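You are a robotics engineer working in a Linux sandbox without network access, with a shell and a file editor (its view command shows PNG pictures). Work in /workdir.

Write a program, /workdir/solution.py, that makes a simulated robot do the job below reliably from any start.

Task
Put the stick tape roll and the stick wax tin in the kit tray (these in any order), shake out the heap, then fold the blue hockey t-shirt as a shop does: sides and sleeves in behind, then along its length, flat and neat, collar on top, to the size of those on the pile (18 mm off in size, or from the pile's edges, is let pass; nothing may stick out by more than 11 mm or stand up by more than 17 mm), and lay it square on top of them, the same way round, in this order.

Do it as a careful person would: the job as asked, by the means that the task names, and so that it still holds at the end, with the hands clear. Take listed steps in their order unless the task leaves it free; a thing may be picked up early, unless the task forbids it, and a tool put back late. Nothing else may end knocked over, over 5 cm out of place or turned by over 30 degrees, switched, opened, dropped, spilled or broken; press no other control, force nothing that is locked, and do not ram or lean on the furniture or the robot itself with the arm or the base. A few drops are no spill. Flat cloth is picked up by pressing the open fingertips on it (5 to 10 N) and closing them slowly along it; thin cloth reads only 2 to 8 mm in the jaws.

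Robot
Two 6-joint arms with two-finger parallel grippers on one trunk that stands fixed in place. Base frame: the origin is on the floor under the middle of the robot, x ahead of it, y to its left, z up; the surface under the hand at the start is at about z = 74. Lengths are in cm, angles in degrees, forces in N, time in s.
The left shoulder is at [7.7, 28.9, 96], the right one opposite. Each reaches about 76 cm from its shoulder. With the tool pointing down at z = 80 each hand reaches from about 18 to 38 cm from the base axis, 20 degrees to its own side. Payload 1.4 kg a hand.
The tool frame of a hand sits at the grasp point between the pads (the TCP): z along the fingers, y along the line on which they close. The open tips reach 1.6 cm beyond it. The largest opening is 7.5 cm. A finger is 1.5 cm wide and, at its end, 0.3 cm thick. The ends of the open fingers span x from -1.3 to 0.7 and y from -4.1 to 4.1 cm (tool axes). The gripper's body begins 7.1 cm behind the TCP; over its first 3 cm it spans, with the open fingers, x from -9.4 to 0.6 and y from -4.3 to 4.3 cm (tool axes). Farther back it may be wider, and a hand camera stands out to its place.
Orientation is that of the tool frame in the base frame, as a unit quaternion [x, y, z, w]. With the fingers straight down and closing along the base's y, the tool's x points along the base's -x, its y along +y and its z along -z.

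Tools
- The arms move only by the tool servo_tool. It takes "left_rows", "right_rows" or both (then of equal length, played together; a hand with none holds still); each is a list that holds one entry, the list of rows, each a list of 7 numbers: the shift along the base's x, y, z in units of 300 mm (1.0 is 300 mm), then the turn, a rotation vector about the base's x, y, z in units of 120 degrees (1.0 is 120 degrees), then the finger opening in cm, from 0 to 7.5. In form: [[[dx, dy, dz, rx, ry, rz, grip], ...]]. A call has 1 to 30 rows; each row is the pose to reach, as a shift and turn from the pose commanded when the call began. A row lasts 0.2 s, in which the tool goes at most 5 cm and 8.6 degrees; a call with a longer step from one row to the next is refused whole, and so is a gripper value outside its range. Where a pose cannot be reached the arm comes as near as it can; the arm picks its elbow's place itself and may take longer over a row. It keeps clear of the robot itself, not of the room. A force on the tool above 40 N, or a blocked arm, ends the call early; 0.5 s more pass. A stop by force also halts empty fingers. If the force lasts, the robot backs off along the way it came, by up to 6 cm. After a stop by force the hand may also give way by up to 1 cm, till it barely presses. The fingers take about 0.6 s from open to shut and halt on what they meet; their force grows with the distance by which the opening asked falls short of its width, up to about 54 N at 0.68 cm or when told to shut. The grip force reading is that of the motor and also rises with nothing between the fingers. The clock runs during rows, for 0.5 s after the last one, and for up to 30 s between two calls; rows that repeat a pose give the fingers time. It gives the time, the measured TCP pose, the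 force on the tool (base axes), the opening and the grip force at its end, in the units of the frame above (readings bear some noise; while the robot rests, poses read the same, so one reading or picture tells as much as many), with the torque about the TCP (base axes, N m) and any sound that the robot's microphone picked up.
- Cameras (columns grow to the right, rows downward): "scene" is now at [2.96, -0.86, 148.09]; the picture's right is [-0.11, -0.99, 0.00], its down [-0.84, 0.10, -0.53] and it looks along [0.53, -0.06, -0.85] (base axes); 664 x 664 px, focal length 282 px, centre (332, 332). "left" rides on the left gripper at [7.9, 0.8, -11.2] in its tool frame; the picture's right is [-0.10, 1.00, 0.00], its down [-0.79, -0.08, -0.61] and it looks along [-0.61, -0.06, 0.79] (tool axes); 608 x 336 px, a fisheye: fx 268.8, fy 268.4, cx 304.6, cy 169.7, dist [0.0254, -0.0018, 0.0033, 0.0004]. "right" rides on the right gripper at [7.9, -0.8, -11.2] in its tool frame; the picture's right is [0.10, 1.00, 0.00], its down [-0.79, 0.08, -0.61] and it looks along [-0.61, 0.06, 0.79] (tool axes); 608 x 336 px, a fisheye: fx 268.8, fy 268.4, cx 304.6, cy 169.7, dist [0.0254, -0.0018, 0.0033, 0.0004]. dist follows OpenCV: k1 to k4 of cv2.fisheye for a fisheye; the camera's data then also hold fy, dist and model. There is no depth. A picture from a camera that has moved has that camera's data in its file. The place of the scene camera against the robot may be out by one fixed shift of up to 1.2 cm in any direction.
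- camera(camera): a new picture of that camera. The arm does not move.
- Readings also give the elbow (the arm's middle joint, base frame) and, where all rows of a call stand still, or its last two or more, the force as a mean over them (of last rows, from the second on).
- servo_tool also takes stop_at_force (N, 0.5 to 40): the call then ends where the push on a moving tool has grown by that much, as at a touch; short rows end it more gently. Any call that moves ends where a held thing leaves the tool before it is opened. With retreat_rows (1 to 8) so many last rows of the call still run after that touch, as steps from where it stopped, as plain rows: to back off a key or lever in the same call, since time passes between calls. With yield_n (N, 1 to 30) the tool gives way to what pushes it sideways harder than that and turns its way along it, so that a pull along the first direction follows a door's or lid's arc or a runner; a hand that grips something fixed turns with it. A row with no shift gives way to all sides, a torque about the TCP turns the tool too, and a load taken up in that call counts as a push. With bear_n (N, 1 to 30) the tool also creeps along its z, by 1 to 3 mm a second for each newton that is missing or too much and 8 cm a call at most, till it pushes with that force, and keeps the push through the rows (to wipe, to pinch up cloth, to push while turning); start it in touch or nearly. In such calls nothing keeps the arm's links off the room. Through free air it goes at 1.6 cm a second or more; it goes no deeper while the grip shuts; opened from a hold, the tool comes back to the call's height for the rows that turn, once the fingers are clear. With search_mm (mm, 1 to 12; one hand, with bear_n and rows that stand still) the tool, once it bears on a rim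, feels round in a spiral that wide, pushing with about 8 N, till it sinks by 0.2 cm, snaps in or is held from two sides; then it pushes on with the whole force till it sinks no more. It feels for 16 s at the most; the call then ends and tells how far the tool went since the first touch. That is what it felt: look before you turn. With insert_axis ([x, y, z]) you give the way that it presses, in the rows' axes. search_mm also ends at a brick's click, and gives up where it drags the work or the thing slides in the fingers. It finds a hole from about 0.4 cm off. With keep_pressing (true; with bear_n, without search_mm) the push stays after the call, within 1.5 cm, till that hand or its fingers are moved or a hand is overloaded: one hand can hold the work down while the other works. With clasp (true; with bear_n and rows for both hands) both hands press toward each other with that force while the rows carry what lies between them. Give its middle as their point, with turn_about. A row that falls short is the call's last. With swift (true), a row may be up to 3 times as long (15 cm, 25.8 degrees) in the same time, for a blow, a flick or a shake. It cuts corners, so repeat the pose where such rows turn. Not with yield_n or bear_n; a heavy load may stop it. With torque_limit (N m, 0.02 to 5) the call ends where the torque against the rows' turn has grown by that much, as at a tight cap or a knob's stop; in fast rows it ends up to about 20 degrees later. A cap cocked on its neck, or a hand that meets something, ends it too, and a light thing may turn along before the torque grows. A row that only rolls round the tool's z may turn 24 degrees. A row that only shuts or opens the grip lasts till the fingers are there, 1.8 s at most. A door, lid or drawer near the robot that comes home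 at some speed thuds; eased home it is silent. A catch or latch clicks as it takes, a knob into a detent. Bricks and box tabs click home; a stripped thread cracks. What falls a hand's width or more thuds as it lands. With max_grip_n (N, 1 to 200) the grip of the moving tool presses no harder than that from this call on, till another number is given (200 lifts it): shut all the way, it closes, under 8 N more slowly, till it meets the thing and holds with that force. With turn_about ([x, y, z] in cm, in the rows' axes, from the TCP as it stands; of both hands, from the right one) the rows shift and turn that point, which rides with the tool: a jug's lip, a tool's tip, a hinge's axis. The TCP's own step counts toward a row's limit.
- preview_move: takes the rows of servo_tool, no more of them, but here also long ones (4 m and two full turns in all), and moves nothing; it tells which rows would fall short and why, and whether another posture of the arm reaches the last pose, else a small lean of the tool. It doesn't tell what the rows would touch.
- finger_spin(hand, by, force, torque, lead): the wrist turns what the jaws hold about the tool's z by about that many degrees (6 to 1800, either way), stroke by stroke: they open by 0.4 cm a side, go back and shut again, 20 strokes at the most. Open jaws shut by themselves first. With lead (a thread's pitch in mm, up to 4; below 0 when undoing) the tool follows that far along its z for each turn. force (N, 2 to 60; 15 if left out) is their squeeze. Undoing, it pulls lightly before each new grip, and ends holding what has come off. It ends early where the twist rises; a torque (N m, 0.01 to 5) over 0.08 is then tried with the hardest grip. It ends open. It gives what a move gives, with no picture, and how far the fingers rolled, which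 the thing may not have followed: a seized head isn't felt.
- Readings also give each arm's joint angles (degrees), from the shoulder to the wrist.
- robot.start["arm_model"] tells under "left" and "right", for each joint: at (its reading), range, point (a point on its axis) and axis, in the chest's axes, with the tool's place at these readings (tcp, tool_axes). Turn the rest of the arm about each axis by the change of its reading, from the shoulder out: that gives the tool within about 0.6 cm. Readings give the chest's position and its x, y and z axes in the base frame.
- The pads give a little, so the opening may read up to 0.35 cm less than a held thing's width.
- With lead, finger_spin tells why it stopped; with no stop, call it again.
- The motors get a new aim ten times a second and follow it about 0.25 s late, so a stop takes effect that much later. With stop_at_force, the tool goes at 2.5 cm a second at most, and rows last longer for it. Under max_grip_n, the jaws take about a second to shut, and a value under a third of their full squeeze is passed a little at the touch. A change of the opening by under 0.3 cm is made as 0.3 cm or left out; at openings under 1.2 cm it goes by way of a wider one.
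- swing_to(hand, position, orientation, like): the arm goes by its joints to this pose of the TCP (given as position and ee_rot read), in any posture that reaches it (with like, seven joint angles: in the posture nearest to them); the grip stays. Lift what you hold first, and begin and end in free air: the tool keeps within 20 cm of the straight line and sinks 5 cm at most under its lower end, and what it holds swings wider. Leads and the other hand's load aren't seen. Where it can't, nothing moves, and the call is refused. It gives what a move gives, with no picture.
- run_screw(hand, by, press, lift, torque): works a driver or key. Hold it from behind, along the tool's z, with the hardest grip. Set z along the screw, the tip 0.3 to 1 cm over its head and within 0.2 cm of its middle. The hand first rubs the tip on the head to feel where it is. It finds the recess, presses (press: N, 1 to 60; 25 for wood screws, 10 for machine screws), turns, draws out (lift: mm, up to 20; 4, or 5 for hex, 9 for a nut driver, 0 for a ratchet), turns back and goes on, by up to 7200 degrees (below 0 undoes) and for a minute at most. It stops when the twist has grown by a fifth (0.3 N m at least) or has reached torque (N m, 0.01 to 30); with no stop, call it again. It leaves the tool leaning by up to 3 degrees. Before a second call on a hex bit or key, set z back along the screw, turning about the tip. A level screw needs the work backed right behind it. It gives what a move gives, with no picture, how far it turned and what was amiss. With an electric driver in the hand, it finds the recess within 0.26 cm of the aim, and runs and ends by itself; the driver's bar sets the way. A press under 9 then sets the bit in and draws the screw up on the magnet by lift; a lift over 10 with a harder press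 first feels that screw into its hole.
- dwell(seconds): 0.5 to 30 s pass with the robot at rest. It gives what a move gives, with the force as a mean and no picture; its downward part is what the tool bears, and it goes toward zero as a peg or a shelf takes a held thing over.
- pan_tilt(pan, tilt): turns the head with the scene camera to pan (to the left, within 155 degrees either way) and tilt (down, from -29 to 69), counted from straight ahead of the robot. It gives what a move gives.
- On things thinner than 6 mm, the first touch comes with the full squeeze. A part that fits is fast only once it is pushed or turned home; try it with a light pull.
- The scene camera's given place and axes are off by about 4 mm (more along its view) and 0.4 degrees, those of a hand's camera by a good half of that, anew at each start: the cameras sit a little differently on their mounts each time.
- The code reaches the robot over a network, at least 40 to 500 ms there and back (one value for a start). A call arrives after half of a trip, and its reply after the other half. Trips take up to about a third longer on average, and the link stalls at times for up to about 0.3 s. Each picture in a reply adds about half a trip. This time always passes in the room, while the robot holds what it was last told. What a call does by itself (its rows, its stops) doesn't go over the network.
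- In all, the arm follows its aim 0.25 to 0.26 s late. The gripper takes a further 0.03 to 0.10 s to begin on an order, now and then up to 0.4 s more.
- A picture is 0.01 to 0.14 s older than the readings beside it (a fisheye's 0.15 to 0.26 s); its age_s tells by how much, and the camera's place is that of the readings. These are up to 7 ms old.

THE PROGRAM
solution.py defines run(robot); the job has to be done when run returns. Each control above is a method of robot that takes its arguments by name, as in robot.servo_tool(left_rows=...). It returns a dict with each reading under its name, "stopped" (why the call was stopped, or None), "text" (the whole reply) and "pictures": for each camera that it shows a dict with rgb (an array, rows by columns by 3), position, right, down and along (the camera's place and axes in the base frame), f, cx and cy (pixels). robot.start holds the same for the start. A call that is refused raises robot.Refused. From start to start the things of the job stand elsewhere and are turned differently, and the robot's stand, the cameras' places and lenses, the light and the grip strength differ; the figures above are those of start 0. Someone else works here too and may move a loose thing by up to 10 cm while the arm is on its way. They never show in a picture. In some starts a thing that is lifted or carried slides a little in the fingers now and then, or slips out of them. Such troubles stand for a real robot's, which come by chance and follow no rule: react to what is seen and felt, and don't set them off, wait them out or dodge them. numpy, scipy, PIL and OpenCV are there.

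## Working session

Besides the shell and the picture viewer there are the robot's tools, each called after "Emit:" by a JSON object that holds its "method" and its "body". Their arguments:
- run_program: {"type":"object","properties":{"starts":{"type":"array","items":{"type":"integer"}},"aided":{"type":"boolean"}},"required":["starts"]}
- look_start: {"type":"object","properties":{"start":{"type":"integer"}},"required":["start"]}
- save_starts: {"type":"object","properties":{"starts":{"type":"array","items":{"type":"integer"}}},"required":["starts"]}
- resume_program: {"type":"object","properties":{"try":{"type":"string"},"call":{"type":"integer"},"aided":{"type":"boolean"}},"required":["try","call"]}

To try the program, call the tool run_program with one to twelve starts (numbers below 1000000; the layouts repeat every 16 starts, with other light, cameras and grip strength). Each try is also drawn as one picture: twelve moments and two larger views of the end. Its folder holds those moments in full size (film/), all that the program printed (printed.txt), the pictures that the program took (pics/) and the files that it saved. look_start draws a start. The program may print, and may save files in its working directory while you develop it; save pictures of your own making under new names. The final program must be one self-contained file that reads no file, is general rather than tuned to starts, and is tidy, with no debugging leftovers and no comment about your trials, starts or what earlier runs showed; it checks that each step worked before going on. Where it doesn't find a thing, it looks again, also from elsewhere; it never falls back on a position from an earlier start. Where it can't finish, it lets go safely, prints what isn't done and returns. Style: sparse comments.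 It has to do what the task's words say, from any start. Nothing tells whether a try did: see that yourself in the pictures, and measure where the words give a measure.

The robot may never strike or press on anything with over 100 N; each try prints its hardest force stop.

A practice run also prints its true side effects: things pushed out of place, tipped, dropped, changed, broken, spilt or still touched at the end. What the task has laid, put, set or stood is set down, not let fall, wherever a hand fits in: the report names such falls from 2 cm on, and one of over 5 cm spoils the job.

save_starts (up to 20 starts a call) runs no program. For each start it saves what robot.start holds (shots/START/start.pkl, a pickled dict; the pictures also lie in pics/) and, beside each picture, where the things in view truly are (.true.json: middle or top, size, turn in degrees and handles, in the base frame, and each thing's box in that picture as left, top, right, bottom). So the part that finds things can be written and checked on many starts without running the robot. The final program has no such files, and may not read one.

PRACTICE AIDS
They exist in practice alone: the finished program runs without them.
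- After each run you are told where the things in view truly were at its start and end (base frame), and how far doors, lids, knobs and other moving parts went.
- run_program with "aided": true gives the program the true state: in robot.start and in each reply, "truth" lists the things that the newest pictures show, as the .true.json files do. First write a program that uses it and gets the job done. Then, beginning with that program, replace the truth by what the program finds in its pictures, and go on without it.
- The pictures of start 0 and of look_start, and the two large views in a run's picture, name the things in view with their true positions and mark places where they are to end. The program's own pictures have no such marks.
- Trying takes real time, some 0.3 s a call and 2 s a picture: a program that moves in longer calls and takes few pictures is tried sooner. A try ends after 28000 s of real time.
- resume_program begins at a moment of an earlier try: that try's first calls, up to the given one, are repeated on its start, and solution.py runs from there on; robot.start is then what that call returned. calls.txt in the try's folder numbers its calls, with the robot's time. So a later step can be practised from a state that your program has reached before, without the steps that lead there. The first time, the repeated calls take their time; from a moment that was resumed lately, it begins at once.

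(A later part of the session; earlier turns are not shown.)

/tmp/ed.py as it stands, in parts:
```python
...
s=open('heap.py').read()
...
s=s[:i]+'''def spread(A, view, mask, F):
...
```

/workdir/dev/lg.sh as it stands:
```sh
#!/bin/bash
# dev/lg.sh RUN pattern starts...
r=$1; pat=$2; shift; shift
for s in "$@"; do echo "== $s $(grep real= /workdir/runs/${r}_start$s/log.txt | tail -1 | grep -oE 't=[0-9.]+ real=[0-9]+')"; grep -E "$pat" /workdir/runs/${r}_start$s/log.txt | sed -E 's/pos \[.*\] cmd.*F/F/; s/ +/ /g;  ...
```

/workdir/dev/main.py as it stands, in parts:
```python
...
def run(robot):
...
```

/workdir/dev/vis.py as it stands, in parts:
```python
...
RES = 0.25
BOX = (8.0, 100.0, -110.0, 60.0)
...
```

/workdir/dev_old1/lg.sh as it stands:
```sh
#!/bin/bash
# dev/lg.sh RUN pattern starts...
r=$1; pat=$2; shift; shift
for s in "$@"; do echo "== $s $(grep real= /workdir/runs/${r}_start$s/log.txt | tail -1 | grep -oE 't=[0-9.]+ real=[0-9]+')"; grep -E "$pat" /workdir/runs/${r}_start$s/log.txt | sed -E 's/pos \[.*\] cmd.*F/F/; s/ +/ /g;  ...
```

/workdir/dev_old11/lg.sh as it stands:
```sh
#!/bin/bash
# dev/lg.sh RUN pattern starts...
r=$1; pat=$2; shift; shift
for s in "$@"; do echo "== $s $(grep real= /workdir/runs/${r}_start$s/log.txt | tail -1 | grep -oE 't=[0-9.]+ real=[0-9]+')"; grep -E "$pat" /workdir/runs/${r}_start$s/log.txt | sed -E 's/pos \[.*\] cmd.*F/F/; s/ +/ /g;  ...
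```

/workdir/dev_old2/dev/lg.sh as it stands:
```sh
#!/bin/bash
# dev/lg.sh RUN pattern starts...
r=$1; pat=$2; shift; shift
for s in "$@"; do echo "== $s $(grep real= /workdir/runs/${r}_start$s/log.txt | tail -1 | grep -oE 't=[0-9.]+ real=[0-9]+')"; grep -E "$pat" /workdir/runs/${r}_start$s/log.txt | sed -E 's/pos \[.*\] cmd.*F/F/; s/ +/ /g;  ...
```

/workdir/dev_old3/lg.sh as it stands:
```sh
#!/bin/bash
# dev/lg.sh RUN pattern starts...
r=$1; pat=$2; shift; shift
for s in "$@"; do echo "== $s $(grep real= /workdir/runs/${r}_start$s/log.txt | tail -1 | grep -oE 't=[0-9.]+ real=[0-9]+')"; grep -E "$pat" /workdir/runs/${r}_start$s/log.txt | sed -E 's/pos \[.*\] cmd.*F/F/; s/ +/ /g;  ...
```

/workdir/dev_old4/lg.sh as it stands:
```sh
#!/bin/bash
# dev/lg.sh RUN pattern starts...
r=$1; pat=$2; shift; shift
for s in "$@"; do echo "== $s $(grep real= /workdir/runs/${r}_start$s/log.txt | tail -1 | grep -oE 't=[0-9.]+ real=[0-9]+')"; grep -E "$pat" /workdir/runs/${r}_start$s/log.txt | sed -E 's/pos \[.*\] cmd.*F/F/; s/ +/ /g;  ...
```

Emit:
{"method": "run_program", "body": {"starts": [112,117,118,120,122,125,126,114,116,124,113,115], "aided": true}}

```text
start 112: the program ran to its end; ended at 722 s after 428 calls; force stops 0; side effects: none; picture: runs/030_start112/film.png
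truly, at the start (base frame, cm): stick tape roll middle [41.2, 23.4, 75.2], turned -72.0 degrees; tray top [59.9, 3.8, 74.4], turned -76.0 degrees; stick wax tin middle [41.3, -0.2, 75.2], turned 177.0 degrees; blue hockey t-shirt middle [45.1, -17.3, 77.2], its own corners (two of the hem, then the upper outer ends) [[42.8, -23.3, 74.1], [45.5, -16.2, 74.1], [55.3, -11.0, 74.1], [50.6, -23.6, 74.1]], the middle of its top edge [56.7, -14.8, 74.3], 18% lying open; kit tray middle [59.9, 3.8, 75.7], turned -76.0 degrees
truly, at the end (base frame, cm): stick tape roll middle [58.8, 34.8, 75.6], turned -56.0 degrees; tray top [63.1, 35.6, 74.4], turned -86.0 degrees; stick wax tin middle [66.5, 35.5, 75.6], turned -137.0 degrees; blue hockey t-shirt middle [38.5, 12.7, 75.8], its own corners (two of the hem, then the upper outer ends) [[40.5, -11.3, 74.2], [36.9, 8.5, 74.2], [33.8, 35.5, 74.1], [37.5, -4.8, 77.7]], the middle of its top edge [42.4, 22.2, 76.4], 31% lying open; folded red t-shirt middle [48.9, -53.5, 77.1], turned -95.0 degrees; folded grey t-shirt middle [48.6, -53.6, 75.0], turned -97.0 degrees
75 s: shake out
165 s: spread
237 s: tug sleeves
276 s: tug hem
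306 s: tug sleeves
346 s: tug sleeves
376 s: lay again
423 s: spread
585 s: tug hem
626 s: lay again
672 s: spread
Not done: the tape roll is not seen in the tray.
Not done: the wax tin is not seen in the tray.
Not done: the t-shirt does not lie folded on the pile.

start 117: the program ran to its end; ended at 765 s after 416 calls; force stops 0; side effects: hk tee on the floor; picture: runs/030_start117/film.png
truly, at the start (base frame, cm): stick tape roll middle [50.2, 4.6, 75.2], turned -80.0 degrees; tray top [68.7, 3.3, 74.4], turned -120.0 degrees; stick wax tin middle [43.4, -5.6, 75.2], turned -56.0 degrees; blue hockey t-shirt middle [45.8, -26.0, 77.0], its own corners (two of the hem, then the upper outer ends) [[38.2, -23.5, 74.2], [44.6, -28.8, 74.5], [44.1, -34.5, 74.1], [40.8, -16.8, 74.1]], the middle of its top edge [55.5, -29.0, 74.9], 18% lying open
truly, at the end (base frame, cm): stick tape roll middle [66.4, 33.1, 75.6], turned -46.0 degrees; tray top [66.1, 34.5, 74.4], turned -93.0 degrees; stick wax tin middle [60.5, 34.9, 75.6], turned -11.0 degrees; blue hockey t-shirt middle [22.0, -2.9, 3.7], its own corners (two of the hem, then the upper outer ends) [[30.2, -11.6, 0.2], [26.7, 16.5, 0.4], [10.3, 11.9, 5.4], [23.4, -21.1, 0.8]], the middle of its top edge [12.0, -9.0, 7.6], 35% lying open; folded red t-shirt middle [56.8, -70.2, 77.1], turned -91.0 degrees; folded grey t-shirt middle [56.5, -70.0, 75.0], turned -94.0 degrees
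Trying again: a finger came down on the tray
Trying again: a finger came down on the tray
Trying again: a finger came down on the tray
Trying again: a finger came down on the tray
183 s: shake out
304 s: spread
359 s: tug sleeves
404 s: tug hem
446 s: fold first side
Trying again: the t-shirt is not where it was
463 s: fold first side
Trying again: the t-shirt is not where it was
480 s: tug hem
Trying again: the t-shirt is not where it was
489 s: shake out
665 s: spread
Not done: the tape roll is not seen in the tray.
Not done: the wax tin is not seen in the tray.
Not done: the t-shirt does not lie folded on the pile.

start 118: the program ran to its end; ended at 597 s after 303 calls; force stops 4, the hardest at 40 N; side effects: none; picture: runs/030_start118/film.png
truly, at the start (base frame, cm): stick tape roll middle [49.2, 11.0, 75.2], turned -88.0 degrees; tray top [64.3, 14.0, 74.4], turned -81.0 degrees; stick wax tin middle [37.7, -5.5, 75.2], turned -18.0 degrees; blue hockey t-shirt middle [46.7, -19.1, 77.2], its own corners (two of the hem, then the upper outer ends) [[44.2, -13.2, 74.1], [47.1, -20.2, 74.1], [43.6, -30.7, 74.1], [38.3, -18.3, 74.1]], the middle of its top edge [39.9, -28.9, 74.3], 18% lying open
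truly, at the end (base frame, cm): stick tape roll middle [55.9, 34.8, 75.6], turned -59.0 degrees; tray top [61.0, 34.5, 74.4], turned -90.0 degrees; stick wax tin middle [62.8, 32.6, 75.6], turned 34.0 degrees; blue hockey t-shirt middle [52.7, -2.7, 74.4], its own corners (two of the hem, then the upper outer ends) [[29.7, -17.1, 74.4], [27.1, 11.8, 74.0], [61.9, 23.1, 75.1], [62.4, -27.8, 74.2]], the middle of its top edge [73.4, -2.4, 74.2], 92% lying open; folded red t-shirt middle [53.0, -64.3, 77.1], turned -85.0 degrees; folded grey t-shirt middle [53.0, -63.7, 75.0], turned -88.0 degrees; kit tray middle [61.0, 34.5, 75.7], turned -90.0 degrees
93 s: shake out
498 s: spread
554 s: tug sleeves
Not done: the tape roll is not seen in the tray.
Not done: the wax tin is not seen in the tray.
Not done: the t-shirt does not lie folded on the pile.

start 120: the program ran to its end; ended at 585 s after 318 calls; force stops 0; side effects: none; picture: runs/030_start120/film.png
truly, at the start (base frame, cm): stick tape roll middle [44.0, 14.1, 75.2], turned -113.0 degrees; tray top [62.2, 12.6, 74.4], turned -129.0 degrees; stick wax tin middle [42.2, 5.3, 75.2], turned 72.0 degrees; blue hockey t-shirt middle [46.0, -17.9, 77.2], its own corners (two of the hem, then the upper outer ends) [[47.3, -24.1, 74.1], [45.8, -16.8, 74.1], [51.1, -7.0, 74.1], [54.0, -20.2, 74.1]], the middle of its top edge [54.4, -9.5, 74.3], 18% lying open; kit tray middle [62.2, 12.6, 75.7], turned -129.0 degrees
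truly, at the end (base frame, cm): stick tape roll middle [66.1, 35.3, 75.6], turned -71.0 degrees; tray top [63.1, 34.9, 74.4], turned -94.0 degrees; stick wax tin middle [58.5, 35.3, 75.6], turned 125.0 degrees; blue hockey t-shirt middle [49.3, 6.5, 74.4], its own corners (two of the hem, then the upper outer ends) [[26.1, -9.4, 73.0], [28.2, 18.5, 74.2], [60.4, 29.8, 77.4], [61.4, -19.3, 75.2]], the middle of its top edge [69.5, 7.4, 74.4], 87% lying open; folded red t-shirt middle [62.0, -57.5, 77.1], turned -111.0 degrees; folded grey t-shirt middle [61.9, -57.0, 75.0], turned -113.0 degrees
58 s: shake out
80 s: shake out
421 s: spread
472 s: tug sleeves
509 s: tug hem
544 s: fold first side
Not done: the tape roll is not seen in the tray.
Not done: the wax tin is not seen in the tray.
Not done: the t-shirt does not lie folded on the pile.

start 122: the program ran to its end; ended at 684 s after 351 calls; force stops 0; side effects: none; picture: runs/030_start122/film.png
truly, at the start (base frame, cm): stick tape roll middle [42.3, 22.6, 75.2], turned -60.0 degrees; tray top [49.9, 2.0, 74.4], turned -95.0 degrees; stick wax tin middle [31.0, -3.3, 75.2], turned 149.0 degrees; blue hockey t-shirt middle [42.0, -20.6, 77.0], its own corners (two of the hem, then the upper outer ends) [[49.8, -18.4, 74.2], [41.5, -17.7, 74.5], [38.6, -12.7, 74.1], [51.4, -25.4, 74.1]], the middle of its top edge [32.4, -23.6, 74.9], 17% lying open; kit tray middle [49.9, 2.0, 75.7], turned -95.0 degrees
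truly, at the end (base frame, cm): stick tape roll middle [64.3, 38.7, 75.6], turned -71.0 degrees; tray top [61.6, 38.6, 74.4], turned -86.0 degrees; stick wax tin middle [58.2, 39.1, 75.6], turned 175.0 degrees; blue hockey t-shirt middle [32.9, 12.3, 75.8], its own corners (two of the hem, then the upper outer ends) [[30.1, 2.2, 76.2], [26.8, -11.7, 74.8], [38.6, -1.8, 74.4], [38.9, 33.8, 74.1]], the middle of its top edge [34.8, 14.9, 75.8], 31% lying open; folded red t-shirt middle [43.6, -71.1, 77.1], turned -114.0 degrees; folded grey t-shirt middle [43.5, -70.3, 75.0], turned -116.0 degrees; kit tray middle [61.6, 38.6, 75.7], turned -86.0 degrees
68 s: shake out
94 s: shake out
199 s: spread
419 s: tug hem
473 s: fold first side
536 s: shake out
Not done: the tape roll is not seen in the tray.
Not done: the wax tin is not seen in the tray.
Not done: the t-shirt does not lie folded on the pile.

start 125: the program ran to its end; ended at 399 s after 222 calls; force stops 0; side effects: hk tee on the floor; picture: runs/030_start125/film.png
truly, at the start (base frame, cm): stick tape roll middle [35.9, 17.8, 75.2], turned -77.0 degrees; tray top [66.7, 11.4, 74.4], turned -62.0 degrees; stick wax tin middle [40.8, 4.1, 75.2], turned -14.0 degrees; blue hockey t-shirt middle [46.7, -17.9, 77.2], its own corners (two of the hem, then the upper outer ends) [[50.3, -23.2, 74.1], [46.1, -17.0, 74.1], [47.4, -5.9, 74.1], [55.0, -17.0, 74.1]], the middle of its top edge [51.4, -7.0, 74.3], 18% lying open; kit tray middle [66.7, 11.4, 75.7], turned -62.0 degrees
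truly, at the end (base frame, cm): stick tape roll middle [64.2, 12.0, 75.6], turned -104.0 degrees; tray top [67.5, 13.4, 74.4], turned -60.0 degrees; stick wax tin middle [70.0, 15.4, 75.6], turned -25.0 degrees; blue hockey t-shirt middle [21.9, -19.2, 3.5], its own corners (two of the hem, then the upper outer ends) [[31.1, -26.1, 0.3], [33.0, -22.3, 0.2], [25.7, -12.5, 0.1], [13.9, -23.5, 0.1]], the middle of its top edge [21.6, -9.7, 5.1], 22% lying open; folded red t-shirt middle [57.1, -64.2, 77.1], turned -111.0 degrees; folded grey t-shirt middle [57.0, -63.6, 75.0], turned -114.0 degrees
Trying again: an arm did not get there
Trying again: an arm did not get there
140 s: shake out
324 s: spread
Trying again: the t-shirt is not where it was
Not done: the t-shirt does not lie folded on the pile.

start 126: the program ran to its end; ended at 718 s after 392 calls; force stops 0; side effects: none; picture: runs/030_start126/film.png
truly, at the start (base frame, cm): stick tape roll middle [34.3, 3.5, 75.2], turned 145.0 degrees; tray top [61.2, 6.8, 74.4], turned -105.0 degrees; stick wax tin middle [36.8, -12.4, 75.2], turned -6.0 degrees; blue hockey t-shirt middle [46.3, -25.4, 77.0], its own corners (two of the hem, then the upper outer ends) [[46.0, -17.4, 74.2], [43.2, -25.2, 74.5], [37.7, -26.7, 74.1], [53.2, -17.5, 74.1]], the middle of its top edge [46.8, -35.5, 74.9], 18% lying open
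truly, at the end (base frame, cm): stick tape roll middle [57.7, 37.0, 75.6], turned -153.0 degrees; tray top [62.2, 36.1, 74.4], turned -90.0 degrees; stick wax tin middle [65.2, 37.8, 75.6], turned 53.0 degrees; blue hockey t-shirt middle [38.4, -12.1, 76.0], its own corners (two of the hem, then the upper outer ends) [[44.9, -7.2, 74.2], [42.9, 10.0, 74.2], [33.2, 2.3, 75.4], [37.6, -33.7, 75.0]], the middle of its top edge [39.9, -21.7, 78.8], 30% lying open; folded red t-shirt middle [48.1, -75.8, 77.1], turned -92.0 degrees; folded grey t-shirt middle [47.8, -75.7, 75.0], turned -95.0 degrees
Trying again: an arm did not get there
104 s: shake out
Trying again: the t-shirt is not where it was
233 s: shake out
350 s: spread
535 s: tug hem
566 s: tug sleeves
602 s: lay again
658 s: spread
Trying again: the cloth has slipped from the fingers
Not done: the tape roll is not seen in the tray.
Not done: the wax tin is not seen in the tray.
Not done: the t-shirt does not lie folded on the pile.

start 114: the program ran to its end; ended at 762 s after 443 calls; force stops 0; side effects: none; picture: runs/030_start114/film.png
truly, at the start (base frame, cm): stick tape roll middle [30.1, 26.8, 75.2], turned -71.0 degrees; tray top [46.3, 19.0, 74.4], turned -109.0 degrees; stick wax tin middle [28.3, 17.9, 75.2], turned 87.0 degrees; blue hockey t-shirt middle [48.8, -18.3, 74.2], its own corners (two of the hem, then the upper outer ends) [[22.8, -36.6, 74.2], [22.8, -0.1, 74.2], [61.4, 9.1, 74.3], [61.5, -45.7, 74.3]], the middle of its top edge [71.2, -18.3, 74.2], 100% lying open; kit tray middle [46.3, 19.0, 75.7], turned -109.0 degrees
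truly, at the end (base frame, cm): stick tape roll middle [65.2, 35.5, 75.6], turned -70.0 degrees; tray top [61.9, 34.9, 74.4], turned -89.0 degrees; stick wax tin middle [58.4, 34.9, 75.6], turned 119.0 degrees; blue hockey t-shirt middle [44.5, -3.6, 74.5], its own corners (two of the hem, then the upper outer ends) [[19.8, -15.5, 75.0], [20.4, 4.7, 75.6], [56.8, -1.2, 75.4], [53.5, -27.9, 74.3]], the middle of its top edge [66.1, -3.8, 74.2], 73% lying open; folded red t-shirt middle [44.4, -66.2, 77.1], turned -73.0 degrees; folded grey t-shirt middle [44.3, -65.3, 75.0], turned -75.0 degrees; kit tray middle [61.9, 34.9, 75.7], turned -89.0 degrees
65 s: lay again
88 s: lay again
140 s: spread
213 s: tug sleeves
255 s: tug hem
293 s: fold first side
339 s: fold second side
Trying again: the t-shirt is not where it was
365 s: fold second side
409 s: shake out
514 s: spread
579 s: tug sleeves
632 s: tug hem
701 s: fold first side
Not done: the tape roll is not seen in the tray.
Not done: the wax tin is not seen in the tray.
Not done: the t-shirt does not lie folded on the pile.

start 116: the program ran to its end; ended at 717 s after 422 calls; force stops 0; side effects: none; picture: runs/030_start116/film.png
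truly, at the start (base frame, cm): stick tape roll middle [44.8, 32.4, 75.2], turned -88.0 degrees; tray top [53.6, 17.0, 74.4], turned -104.0 degrees; stick wax tin middle [27.9, 17.0, 75.2], turned -88.0 degrees; blue hockey t-shirt middle [52.2, -19.3, 74.2], its own corners (two of the hem, then the upper outer ends) [[25.7, -36.9, 74.2], [26.7, -0.4, 74.3], [65.6, 7.8, 74.3], [64.1, -47.1, 74.3]], the middle of its top edge [74.6, -19.9, 74.2], 100% lying open; kit tray middle [53.6, 17.0, 75.7], turned -104.0 degrees
truly, at the end (base frame, cm): stick tape roll middle [58.4, 36.5, 75.6], turned -94.0 degrees; tray top [61.7, 37.1, 74.4], turned -87.0 degrees; stick wax tin middle [65.2, 38.2, 75.6], turned -26.0 degrees; blue hockey t-shirt middle [35.2, -2.4, 74.5], its own corners (two of the hem, then the upper outer ends) [[41.6, 2.5, 74.2], [26.3, 24.7, 74.5], [58.1, 8.6, 75.0], [21.3, -28.0, 71.9]], the middle of its top edge [46.3, -17.2, 74.2], 66% lying open; folded red t-shirt middle [43.6, -63.6, 77.1], turned -73.0 degrees; folded grey t-shirt middle [43.5, -62.7, 75.0], turned -76.0 degrees; kit tray middle [61.7, 37.1, 75.7], turned -87.0 degrees
Trying again: the tape roll is not where it was
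76 s: lay again
98 s: lay again
175 s: spread
262 s: tug sleeves
298 s: tug hem
333 s: lay again
387 s: spread
577 s: tug hem
618 s: tug sleeves
660 s: lay again
Not done: the tape roll is not seen in the tray.
Not done: the wax tin is not seen in the tray.
Not done: the t-shirt does not lie folded on the pile.

start 124: the program ran to its end; ended at 666 s after 398 calls; force stops 0; side effects: none; picture: runs/030_start124/film.png
truly, at the start (base frame, cm): stick tape roll middle [33.7, 25.4, 75.2], turned -117.0 degrees; tray top [48.9, 12.5, 74.4], turned -86.0 degrees; stick wax tin middle [34.7, 11.7, 75.2], turned -77.0 degrees; blue hockey t-shirt middle [52.2, -17.6, 74.2], its own corners (two of the hem, then the upper outer ends) [[25.5, -34.7, 74.2], [27.0, 1.7, 74.3], [66.0, 9.3, 74.3], [63.8, -45.5, 74.3]], the middle of its top edge [74.6, -18.5, 74.2], 100% lying open; kit tray middle [48.9, 12.5, 75.7], turned -86.0 degrees
truly, at the end (base frame, cm): stick tape roll middle [63.8, 35.2, 75.6], turned -130.0 degrees; tray top [60.6, 35.1, 74.4], turned -89.0 degrees; stick wax tin middle [57.1, 34.9, 75.6], turned -71.0 degrees; blue hockey t-shirt middle [47.6, -63.0, 79.4], its own corners (two of the hem, then the upper outer ends) [[55.4, -54.3, 79.6], [61.1, -61.7, 79.5], [47.5, -61.2, 79.5], [48.5, -63.0, 79.0]], the middle of its top edge [57.1, -59.6, 78.7], 29% lying open; folded red t-shirt middle [48.1, -62.2, 77.1], turned -66.0 degrees; folded grey t-shirt middle [47.8, -61.9, 75.0], turned -68.0 degrees; kit tray middle [60.6, 35.1, 75.7], turned -89.0 degrees
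62 s: lay again
85 s: lay again
135 s: spread
261 s: lay again
312 s: spread
374 s: tug sleeves
414 s: fold first side
470 s: fold second side
539 s: fold strip
554 s: fold strip
603 s: measure packet
Not done: the tape roll is not seen in the tray.
Not done: the wax tin is not seen in the tray.
Not done: the t-shirt does not lie folded on the pile.

start 113: the program ran to its end; ended at 377 s after 233 calls; force stops 0; side effects: none; picture: runs/030_start113/film.png
truly, at the start (base frame, cm): stick tape roll middle [41.0, 16.4, 75.2], turned -103.0 degrees; tray top [61.0, 10.6, 74.4], turned -61.0 degrees; stick wax tin middle [39.8, 4.1, 75.2], turned -100.0 degrees; blue hockey t-shirt middle [52.4, -29.2, 74.2], its own corners (two of the hem, then the upper outer ends) [[26.3, -47.3, 74.2], [26.5, -10.8, 74.3], [65.2, -1.9, 74.3], [64.9, -56.7, 74.3]], the middle of its top edge [74.8, -29.4, 74.2], 100% lying open; kit tray middle [61.0, 10.6, 75.7], turned -61.0 degrees
truly, at the end (base frame, cm): stick tape roll middle [64.2, 11.9, 75.6], turned -100.0 degrees; tray top [61.4, 10.9, 74.4], turned -61.0 degrees; stick wax tin middle [57.5, 8.5, 75.6], turned -87.0 degrees; blue hockey t-shirt middle [45.1, -73.4, 79.4], its own corners (two of the hem, then the upper outer ends) [[53.5, -62.3, 79.9], [56.0, -69.9, 79.2], [47.9, -67.1, 79.5], [45.0, -71.4, 78.7]], the middle of its top edge [56.3, -72.0, 79.3], 28% lying open; folded red t-shirt middle [45.4, -72.9, 77.1], turned -63.0 degrees; folded grey t-shirt middle [45.1, -72.6, 75.0], turned -66.0 degrees
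68 s: fold first side
98 s: fold first side
155 s: fold second side
210 s: fold strip
226 s: fold strip
272 s: smooth collar
288 s: measure packet
350 s: check stack

start 115: the program ran to its end; ended at 392 s after 248 calls; force stops 0; side effects: none; picture: runs/030_start115/film.png
truly, at the start (base frame, cm): stick tape roll middle [32.9, 15.5, 75.2], turned 45.0 degrees; tray top [59.5, 16.4, 74.4], turned -57.0 degrees; stick wax tin middle [42.6, 18.5, 75.2], turned -119.0 degrees; blue hockey t-shirt middle [54.3, -22.3, 74.2], its own corners (two of the hem, then the upper outer ends) [[28.0, -40.1, 74.2], [28.7, -3.6, 74.3], [67.5, 4.9, 74.3], [66.5, -50.0, 74.3]], the middle of its top edge [76.7, -22.7, 74.2], 100% lying open; kit tray middle [59.5, 16.4, 75.7], turned -57.0 degrees
truly, at the end (base frame, cm): stick tape roll middle [62.6, 19.2, 75.6], turned 70.0 degrees; tray top [59.9, 16.0, 74.4], turned -57.0 degrees; stick wax tin middle [56.6, 14.5, 75.6], turned -118.0 degrees; blue hockey t-shirt middle [46.5, -67.5, 79.5], its own corners (two of the hem, then the upper outer ends) [[59.7, -61.2, 79.2], [57.8, -71.0, 79.3], [49.3, -64.2, 79.3], [45.3, -67.5, 79.6]], the middle of its top edge [57.2, -67.7, 78.7], 27% lying open; folded red t-shirt middle [50.2, -67.1, 77.1], turned -85.0 degrees; folded grey t-shirt middle [50.3, -66.5, 75.0], turned -88.0 degrees
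63 s: fold first side
92 s: fold first side
147 s: fold first side
194 s: fold second side
Trying again: the cloth has slipped from the fingers
240 s: fold strip
254 s: fold strip
304 s: measure packet
367 s: check stack
```

```bash
cd /workdir; for s in 112 117 118 120 122 125 126 114 116 124; do W=150 dev/lg.sh 030 'MARK (tug|fold|lay|shake|spread)|TROUBLE|LAID|BODY|FIT|END|PACKET \[' $s | cut -c1-135; done; for s in 113 115; do W=150 dev/lg.sh 030 'TROUBLE|END|PACKET \[|PTS end' $s; done
```

```text
== 112 t=695.1 real=7024
FIT 0 [ 22.5 -12.5] -10.75 14.33
MARK shake_out 66
MARK spread 108
LAID (0, 0, True) [22.8 -1.5] 3.25 [3.5 6.3] collar 2.84
LAID (0, 35, False) [23.4 -3.1] 4.25 [3.7 3.8] collar 2.3
FIT 0 [25. -4.] 2.0 2.05
BODY [24.8 -5.4] 4.0 1.13 sleeves [4. 3.7] hem 34.2 short 2.05 collar 2.04 edge 27.5
MARK tug_sleeves 149
FIT 0 [ 28.1 -10. ] 7.75 2.69
BODY [ 25.5 -12.8] 12.0 1.05 sleeves [6.8 6.3] hem 24.75 short 7.09 collar 3.17 edge 27.5
MARK tug_hem 170
FIT 0 [ 24.5 -12.8] 8.75 1.41
BODY [ 24.2 -14.3] 10.75 0.75 sleeves [9.1 3.6] hem 33.5 short 2.83 collar 3.48 edge 27.5
MARK tug_sleeves 191
FIT 0 [ 27.5 -19.8] 14.25 2.54
BODY [ 24.3 -22.2] 16.75 0.76 sleeves [6.7 4.8] hem 25.1 short 6.71 collar 3.34 edge 27.5
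MARK tug_sleeves 215
FIT 0 [ 28.4 -23.9] 20.0 3.13
BODY [ 23.9 -25.1] 16.5 1.01 sleeves [9.2 4.3] hem 36.4 short 9.14 collar 2.13 edge 27.5
MARK lay_again 233
MARK spread 260
LAID (0, 0, True) [24.4 -5.1] 8.5 [3.3 6.5] collar 3.29
LAID (0, 35, False) [24.6 -5.4] 8.5 [3.1 6. ] collar 3.86
LAID (42, 0, True) [24.3 -4.2] 8.0 [1.5 6.2] collar 5.17
LAID (-25, 0, False) [24. -3.1] 7.0 [2.5 7. ] collar 4.12
LAID (0, 0, True) [24. -4.8] 7.0 [1.1 7.7] collar 3.33
FIT 0 [23.5 -3.6] 6.75 1.6
BODY [21.5 -5.7] 9.25 0.92 sleeves [ 9.6 10.5] hem 27.0 short 6.6 collar 3.47 edge 27.5
MARK tug_hem 349
FIT 0 [22.7 -4.2] 6.0 1.44
BODY [20.7 -7.1] 10.75 0.86 sleeves [8.2 9.8] hem 23.9 short 4.62 collar 3.54 edge 27.5
MARK lay_again 375
MARK spread 401
== 117 t=745.0 real=6717
TROUBLE a finger came down on the tray
TROUBLE a finger came down on the tray
TROUBLE a finger came down on the tray
TROUBLE a finger came down on the tray
FIT 0 [ 69.9 -15.3] -156.5 14.21
MARK shake_out 138
MARK spread 185
LAID (0, 0, True) [27. -3.7] 6.0 [4.2 5.7] collar 1.75
FIT 0 [28.8 -2.3] 2.0 1.91
BODY [27.3 -1. ] 2.0 1.01 sleeves [5.9 4.4] hem 33.25 short 2.45 collar 2.34 edge 28.5
MARK tug_sleeves 216
FIT 0 [28.5 -2.8] 3.0 1.25
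BODY [26.9 -1.4] 0.5 0.85 sleeves [8.8 8.1] hem 33.7 short 3.29 collar 2.64 edge 28.5
MARK tug_hem 241
FIT 0 [24.7 -2.1] 2.0 0.89
BODY [24.6 -0.8] 1.0 0.8 sleeves [8.1 8.5] hem 33.7 short 2.12 collar 2.87 edge 28.5
MARK fold_first_side 270
TROUBLE the t-shirt is not where it was 
FIT 1 [24.7 -0.9] 2.0 0.32 [15.40, 20.75]
FIT 0 [24.7 -1.8] 2.0 0.88
BODY [24.6 -1.1] 1.25 0.8 sleeves [8.2 8.6] hem 33.75 short 2.17 collar 2.99 edge 28.5
MARK fold_first_side 275
TROUBLE the t-shirt is not where it was 
FIT 1 [24.7 -0.9] 2.0 0.32 [15.40, 20.75]
FIT 0 [24.7 -1.8] 2.0 0.88
BODY [24.6 -0.9] 0.75 0.81 sleeves [8.4 8.4] hem 33.85 short 2.19 collar 2.87 edge 28.5
MARK tug_hem 280
TROUBLE the t-shirt is not where it was 
MARK shake_out 285
MARK spread 364
LAID (0, 0, True) [30.6 -0.6] -15.75 [ 9.1 -4.9] collar 16.9
LAID (0, 35, False) [29.8 -0.2] -14.5 [ 7.1 -3.3] collar 16.1
LAID (42, 0, True) [30.2 1.1] -16.5 [ 8.7 -4.4] collar 17.88
== 118 t=585.0 real=6876
FIT 0 [26.2 -7.7] -31.0 13.93
MARK shake_out 73
MARK spread 250
LAID (0, 0, True) [23.2 -2.6] 4.5 [4.8 7.2] collar 2.45
FIT 0 [25.1 -3.9] 4.0 1.83
BODY [24.5 -5.1] 4.0 1.17 sleeves [4.9 7.1] hem 34.0 short 2.89 collar 2.39 edge 27.5
MARK tug_sleeves 281
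== 120 t=572.8 real=6868
FIT 0 [ 22.5 -19.7] 5.5 14.11
MARK shake_out 47
FIT 0 [ 22.4 -19.6] 5.25 14.1
MARK shake_out 63
MARK spread 223
LAID (0, 0, True) [23.6 -2.1] 5.0 [3.9 5.3] collar 3.23
FIT 0 [25.2 -5.4] 7.5 2.04
BODY [25. -5.4] 7.0 1.25 sleeves [3. 6.1] hem 33.35 short 2.55 collar 2.2 edge 27.75
MARK tug_sleeves 254
FIT 0 [23.8 -4.8] 2.0 1.66
BODY [21.4 -4.6] 1.5 1.15 sleeves [ 7.9 10.1] hem 28.7 short 6.33 collar 3.24 edge 27.75
MARK tug_hem 272
FIT 0 [22. -3.4] 0.0 1.27
BODY [20.5 -4.7] 0.5 0.96 sleeves [8. 8.9] hem 32.6 short 4.75 collar 3.37 edge 27.75
MARK fold_first_side 297
== 122 t=648.5 real=6932
FIT 0 [46.1 1.6] -96.75 14.07
MARK shake_out 52
FIT 0 [46.1 1.6] -96.75 14.08
MARK shake_out 68
MARK spread 113
LAID (0, 0, True) [24. -7.5] 3.5 [ 4.8 -0.1] collar 2.3
LAID (0, 35, False) [24.6 -7.2] 1.5 [ 1.5 -1.5] collar 3.02
LAID (42, 0, True) [24.2 -7.9] 5.5 [ 6.8 -0.2] collar 0.83
LAID (-25, 0, False) [23.6 -6.3] 0.0 [ 6.3 -1. ] collar 3.5
LAID (0, 0, True) [23.7 -6.2] 0.0 [ 6.1 -1.2] collar 2.38
FIT 0 [25.1 -6.9] 0.0 2.38
BODY [23. -5.8] -2.0 0.88 sleeves [10.3 8.8] hem 26.4 short 7.91 collar 3.64 edge 23.75
MARK tug_hem 226
FIT 0 [20.4 -7. ] -1.75 0.79
BODY [20. -6.3] -3.25 0.72 sleeves [9.3 8.2] hem 34.6 short 2.58 collar 3.85 edge 23.75
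MARK fold_first_side 258
FIT 1 [19.6 0.8] 2.25 0.46 [4.90, 10.80]
FIT 0 [19.9 0.1] -6.25 3.75
MARK shake_out 286
== 125 t=389.5 real=3968
TROUBLE an arm did not get there
TROUBLE an arm did not get there
FIT 0 [ 25. -28.7] 28.0 13.81
MARK shake_out 98
MARK spread 174
TROUBLE the t-shirt is not where it was 
== 126 t=690.3 real=7142
TROUBLE an arm did not get there
FIT 0 [ 62.4 -46.1] 126.0 13.81
MARK shake_out 86
TROUBLE the t-shirt is not where it was 
FIT 0 [25.1 13.7] -43.75 6.72
MARK shake_out 145
MARK spread 197
LAID (0, 0, True) [24.6 -5.1] 6.75 [-0.1 8.9] collar 2.99
LAID (0, 35, False) [25.9 -7.1] 10.75 [-1.9 4.5] collar 4.22
LAID (42, 0, True) [25.9 -7.2] 10.75 [-0.2 3.4] collar 5.26
LAID (-25, 0, False) [25.9 -7.4] 10.75 [-0.9 2.8] collar 4.09
LAID (0, 0, True) [25.4 -6.5] 9.25 [-0.2 5.8] collar 3.35
FIT 0 [25.6 -6.4] 9.75 2.43
BODY [23.2 -8.6] 10.75 1.04 sleeves [ 9. 11.1] hem 23.9 short 8.12 collar 3.4 edge 28.25
MARK tug_hem 295
FIT 0 [23.1 -6.8] 7.0 1.49
BODY [ 21.8 -10. ] 12.0 1.03 sleeves [ 7.3 10.5] hem 24.05 short 4.43 collar 4.06 edge 28.25
MARK tug_sleeves 314
FIT 0 [22.1 -7. ] 7.75 2.05
BODY [ 19.3 -10.4] 12.0 1.12 sleeves [ 8.3 10.9] hem 18.4 short 7.09 collar 3.66 edge 28.25
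MARK lay_again 332
MARK spread 361
TROUBLE the cloth has slipped from the fingers 
== 114 t=747.6 real=7206
FIT 0 [ 23. -18.] 0.5 0.21
MARK lay_again 52
FIT 0 [ 23. -18.] 0.5 0.21
MARK lay_again 68
MARK spread 96
LAID (0, 0, True) [22. -3.1] -4.5 [8.2 2.6] collar 4.08
LAID (0, 35, False) [22.5 -4.1] -2.0 [8.1 3.4] collar 2.91
FIT 0 [23.4 -3.3] 0.5 1.74
BODY [22.7 -2.6] -0.5 1.01 sleeves [7.3 3.9] hem 34.25 short 1.94 collar 3.12 edge 19.75
MARK tug_sleeves 135
FIT 0 [22.8 -3.1] 1.75 1.45
BODY [21.4 -4.9] 2.5 0.86 sleeves [9.8 9.4] hem 34.3 short 3.72 collar 3.53 edge 19.75
MARK tug_hem 157
FIT 0 [20.2 -4.3] 1.25 1.12
BODY [18.9 -5.1] 0.5 0.68 sleeves [8.8 8.3] hem 34.65 short 2.45 collar 3.63 edge 19.75
MARK fold_first_side 182
FIT 1 [18.4 2.3] 2.25 0.47 [8.75, 8.45]
MARK fold_second_side 210
TROUBLE the t-shirt is not where it was 
FIT 1 [18.5 2.4] 1.75 0.46 [8.60, 8.60]
MARK fold_second_side 225
FIT 1 [18.5 16.1] -4.0 1.63 [None, -2.19]
FIT 0 [58.1 22.6] -125.0 8.3
MARK shake_out 251
MARK spread 294
LAID (0, 0, True) [23.4 -1.3] 0.5 [4.3 7.8] collar 1.75
FIT 0 [24.1 -1. ] -0.5 1.94
BODY [22.6 -1.6] 0.5 1.1 sleeves [4.3 7.5] hem 33.2 short 2.66 collar 2.75 edge 19.75
MARK tug_sleeves 330
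FIT 0 [24.6 2.5] -4.5 1.49
BODY [22.7 3. ] -5.75 0.75 sleeves [6.4 9.3] hem 32.65 short 4.0 collar 3.71 edge 19.75
MARK tug_hem 358
FIT 0 [19.7 3. ] -8.25 1.1
BODY [18.7 3. ] -9.25 0.75 sleeves [8.2 7.8] hem 34.0 short 2.25 collar 4.01 edge 19.75
MARK fold_first_side 407
== 116 t=688.2 real=6520
TROUBLE the tape roll is not where it was
FIT 0 [ 25.7 -18.8] -1.5 0.34
MARK lay_again 63
FIT 0 [ 25.7 -18.8] -1.5 0.35
MARK lay_again 79
MARK spread 128
LAID (0, 0, True) [23.6 -2.9] 0.0 [7. 3.6] collar 2.88
LAID (0, 35, False) [23.8 -3.4] 0.75 [6.5 1.6] collar 4.14
LAID (42, 0, True) [22.3 -0. ] -6.25 [6. 3.9] collar 4.04
FIT 0 [23.8 0.1] -2.0 2.6
BODY [22.8 4.3] -10.0 1.7 sleeves [7.5 2.5] hem 29.7 short 6.93 collar 2.57 edge 23.25
MARK tug_sleeves 173
FIT 0 [23.2 -0. ] -4.5 1.82
BODY [21.6 3.3] -10.5 1.45 sleeves [11.4 7.2] hem 29.65 short 5.18 collar 2.89 edge 23.25
MARK tug_hem 191
FIT 0 [20.5 6.3] -10.0 1.31
BODY [19.8 5.4] -8.25 1.29 sleeves [8.1 9.7] hem 31.15 short 2.96 collar 3.54 edge 23.25
MARK lay_again 215
MARK spread 244
LAID (0, 0, True) [21.5 -5.1] 12.0 [-0.5 7.8] collar 3.52
LAID (0, 35, False) [22.3 -5. ] 10.0 [-0.2 3.4] collar 3.37
LAID (42, 0, True) [22.4 -4.8] 9.5 [0.2 4.7] collar 4.05
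LAID (-25, 0, False) [21.9 -7.4] 13.5 [-1.1 2.7] collar 4.16
LAID (0, 0, True) [21.2 -5.9] 12.0 [-2.2 8.4] collar 3.94
FIT 0 [21.8 -4.6] 10.0 2.3
BODY [19.1 -6.6] 12.5 0.93 sleeves [ 8. 10.4] hem 23.15 short 7.64 collar 3.38 edge 23.25
MARK tug_hem 344
FIT 0 [18.6 -5.3] 6.5 1.36
BODY [16.9 -8.2] 11.5 0.9 sleeves [7.2 9.7] hem 28.15 short 4.53 collar 3.4 edge 23.25
MARK tug_sleeves 370
FIT 0 [17.1 -5.6] 7.5 1.87
BODY [14.5 -7. ] 9.0 0.83 sleeves [9.3 9.5] hem 26.1 short 6.79 collar 3.78 edge 23.25
MARK lay_again 393
== 124 t=655.0 real=6749
FIT 0 [ 27.5 -16.7] -2.0 0.21
MARK lay_again 52
FIT 0 [ 27.5 -16.5] -2.5 0.2
MARK lay_again 68
MARK spread 94
LAID (0, 0, True) [24.9 -0.8] -2.0 [0.9 6.9] collar 1.97
LAID (0, 35, False) [24.9 -0.5] -2.0 [-0.8 2.4] collar 2.16
LAID (42, 0, True) [25.2 -1.9] -4.25 [0.4 0.2] collar 5.29
LAID (-25, 0, False) [24.7 -0.3] -4.0 [0.5 6.2] collar 3.56
LAID (0, 0, True) [24.8 -1.6] -4.5 [2.1 5.3] collar 3.63
FIT 0 [26.4 -2.2] -1.25 1.79
BODY [25.3 -2.1] -1.0 0.91 sleeves [1.9 6.5] hem 34.3 short 2.15 collar 2.59 edge 24.5
MARK lay_again 164
MARK spread 192
LAID (0, 0, True) [24.6 -3. ] 6.0 [3.8 8.1] collar 2.03
FIT 0 [26.1 -3.2] 2.25 1.35
BODY [24.9 -2.8] -1.25 0.91 sleeves [7.2 5.9] hem 34.25 short 1.69 collar 2.85 edge 24.5
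MARK tug_sleeves 226
FIT 0 [25.3 -2.6] -1.5 0.97
BODY [24.5 -0.8] -6.0 0.77 sleeves [8.6 8.3] hem 34.35 short 1.95 collar 3.19 edge 24.5
MARK fold_first_side 248
FIT 1 [23.1 -0.5] 4.0 0.62 [11.20, 9.50]
MARK fold_second_side 280
MARK fold_strip 322
MARK fold_strip 329
PACKET [48.9 2. ] 178.28 [23.9 21. ] print 63.44 pile [ 49. -63.] 23.76 
== 113 t=366.5 real=3327
PACKET [47.4 -5.7] 176.08 [23.3 20.3] print 62.44 pile [ 44.8 -71.9] 25.71 
 PTS end t=350 hR(53.5,-62.3,79.9) hL(56.0,-69.9,79.2) sL(47.9,-67.1,79.5) sR(45.0,-71.4,78.7) nk(56.3,-72.0,79.3) top 82.2
END [ 0.4 -0.4] -3.77 error 1.18
== 115 t=382.4 real=3740
TROUBLE the cloth has slipped from the fingers 
PACKET [48.1 1.5] 184.16 [24.1 21.6] print 57.5 pile [ 49. -67.] 3.47 
 PTS end t=367 hR(59.7,-61.2,79.2) hL(57.8,-71.0,79.3) sL(49.3,-64.2,79.3) sR(45.3,-67.5,79.6) nk(57.2,-67.7,78.7) top 82.6
END [-1.1 -0.2] -2.08 error 1.5
```

```bash
cd /workdir; T=runs/030_start; F=""; for s in 112 117 118 120 122 126 114 116 124; do n=0; for f in $(ls ${T}$s/tags/*look_scene.png); do F="$F $f"; done; done; python3 - $F <<'E'
import sys,re,subprocess,os
keep=[]
for f in sys.argv[1:]:
    d=f.split('/tags/')[0]; t=int(f.split('/')[-1][:4])
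    steps=[(int(m[1]),m[2]) for m in re.finditer(r'(\d+) s: (.*)',open(d+'/printed.txt').read())]
    i=min(range(len(steps)),key=lambda i:abs(steps[i][0]-t))
    if steps[i][1]!='spread' and i>0 and any(s[1]=='spread' for s in steps[:i]) and abs(steps[i][0]-t)<3: keep.append(f)
print(len(keep))
subprocess.run(['python3','dev/show.py','8',*keep[:48]],env=dict(os.environ,RES='0.3',BOX='(12,80,-36,36)'))
E
cp v/a.png v/open2.png
```

```text
45
```

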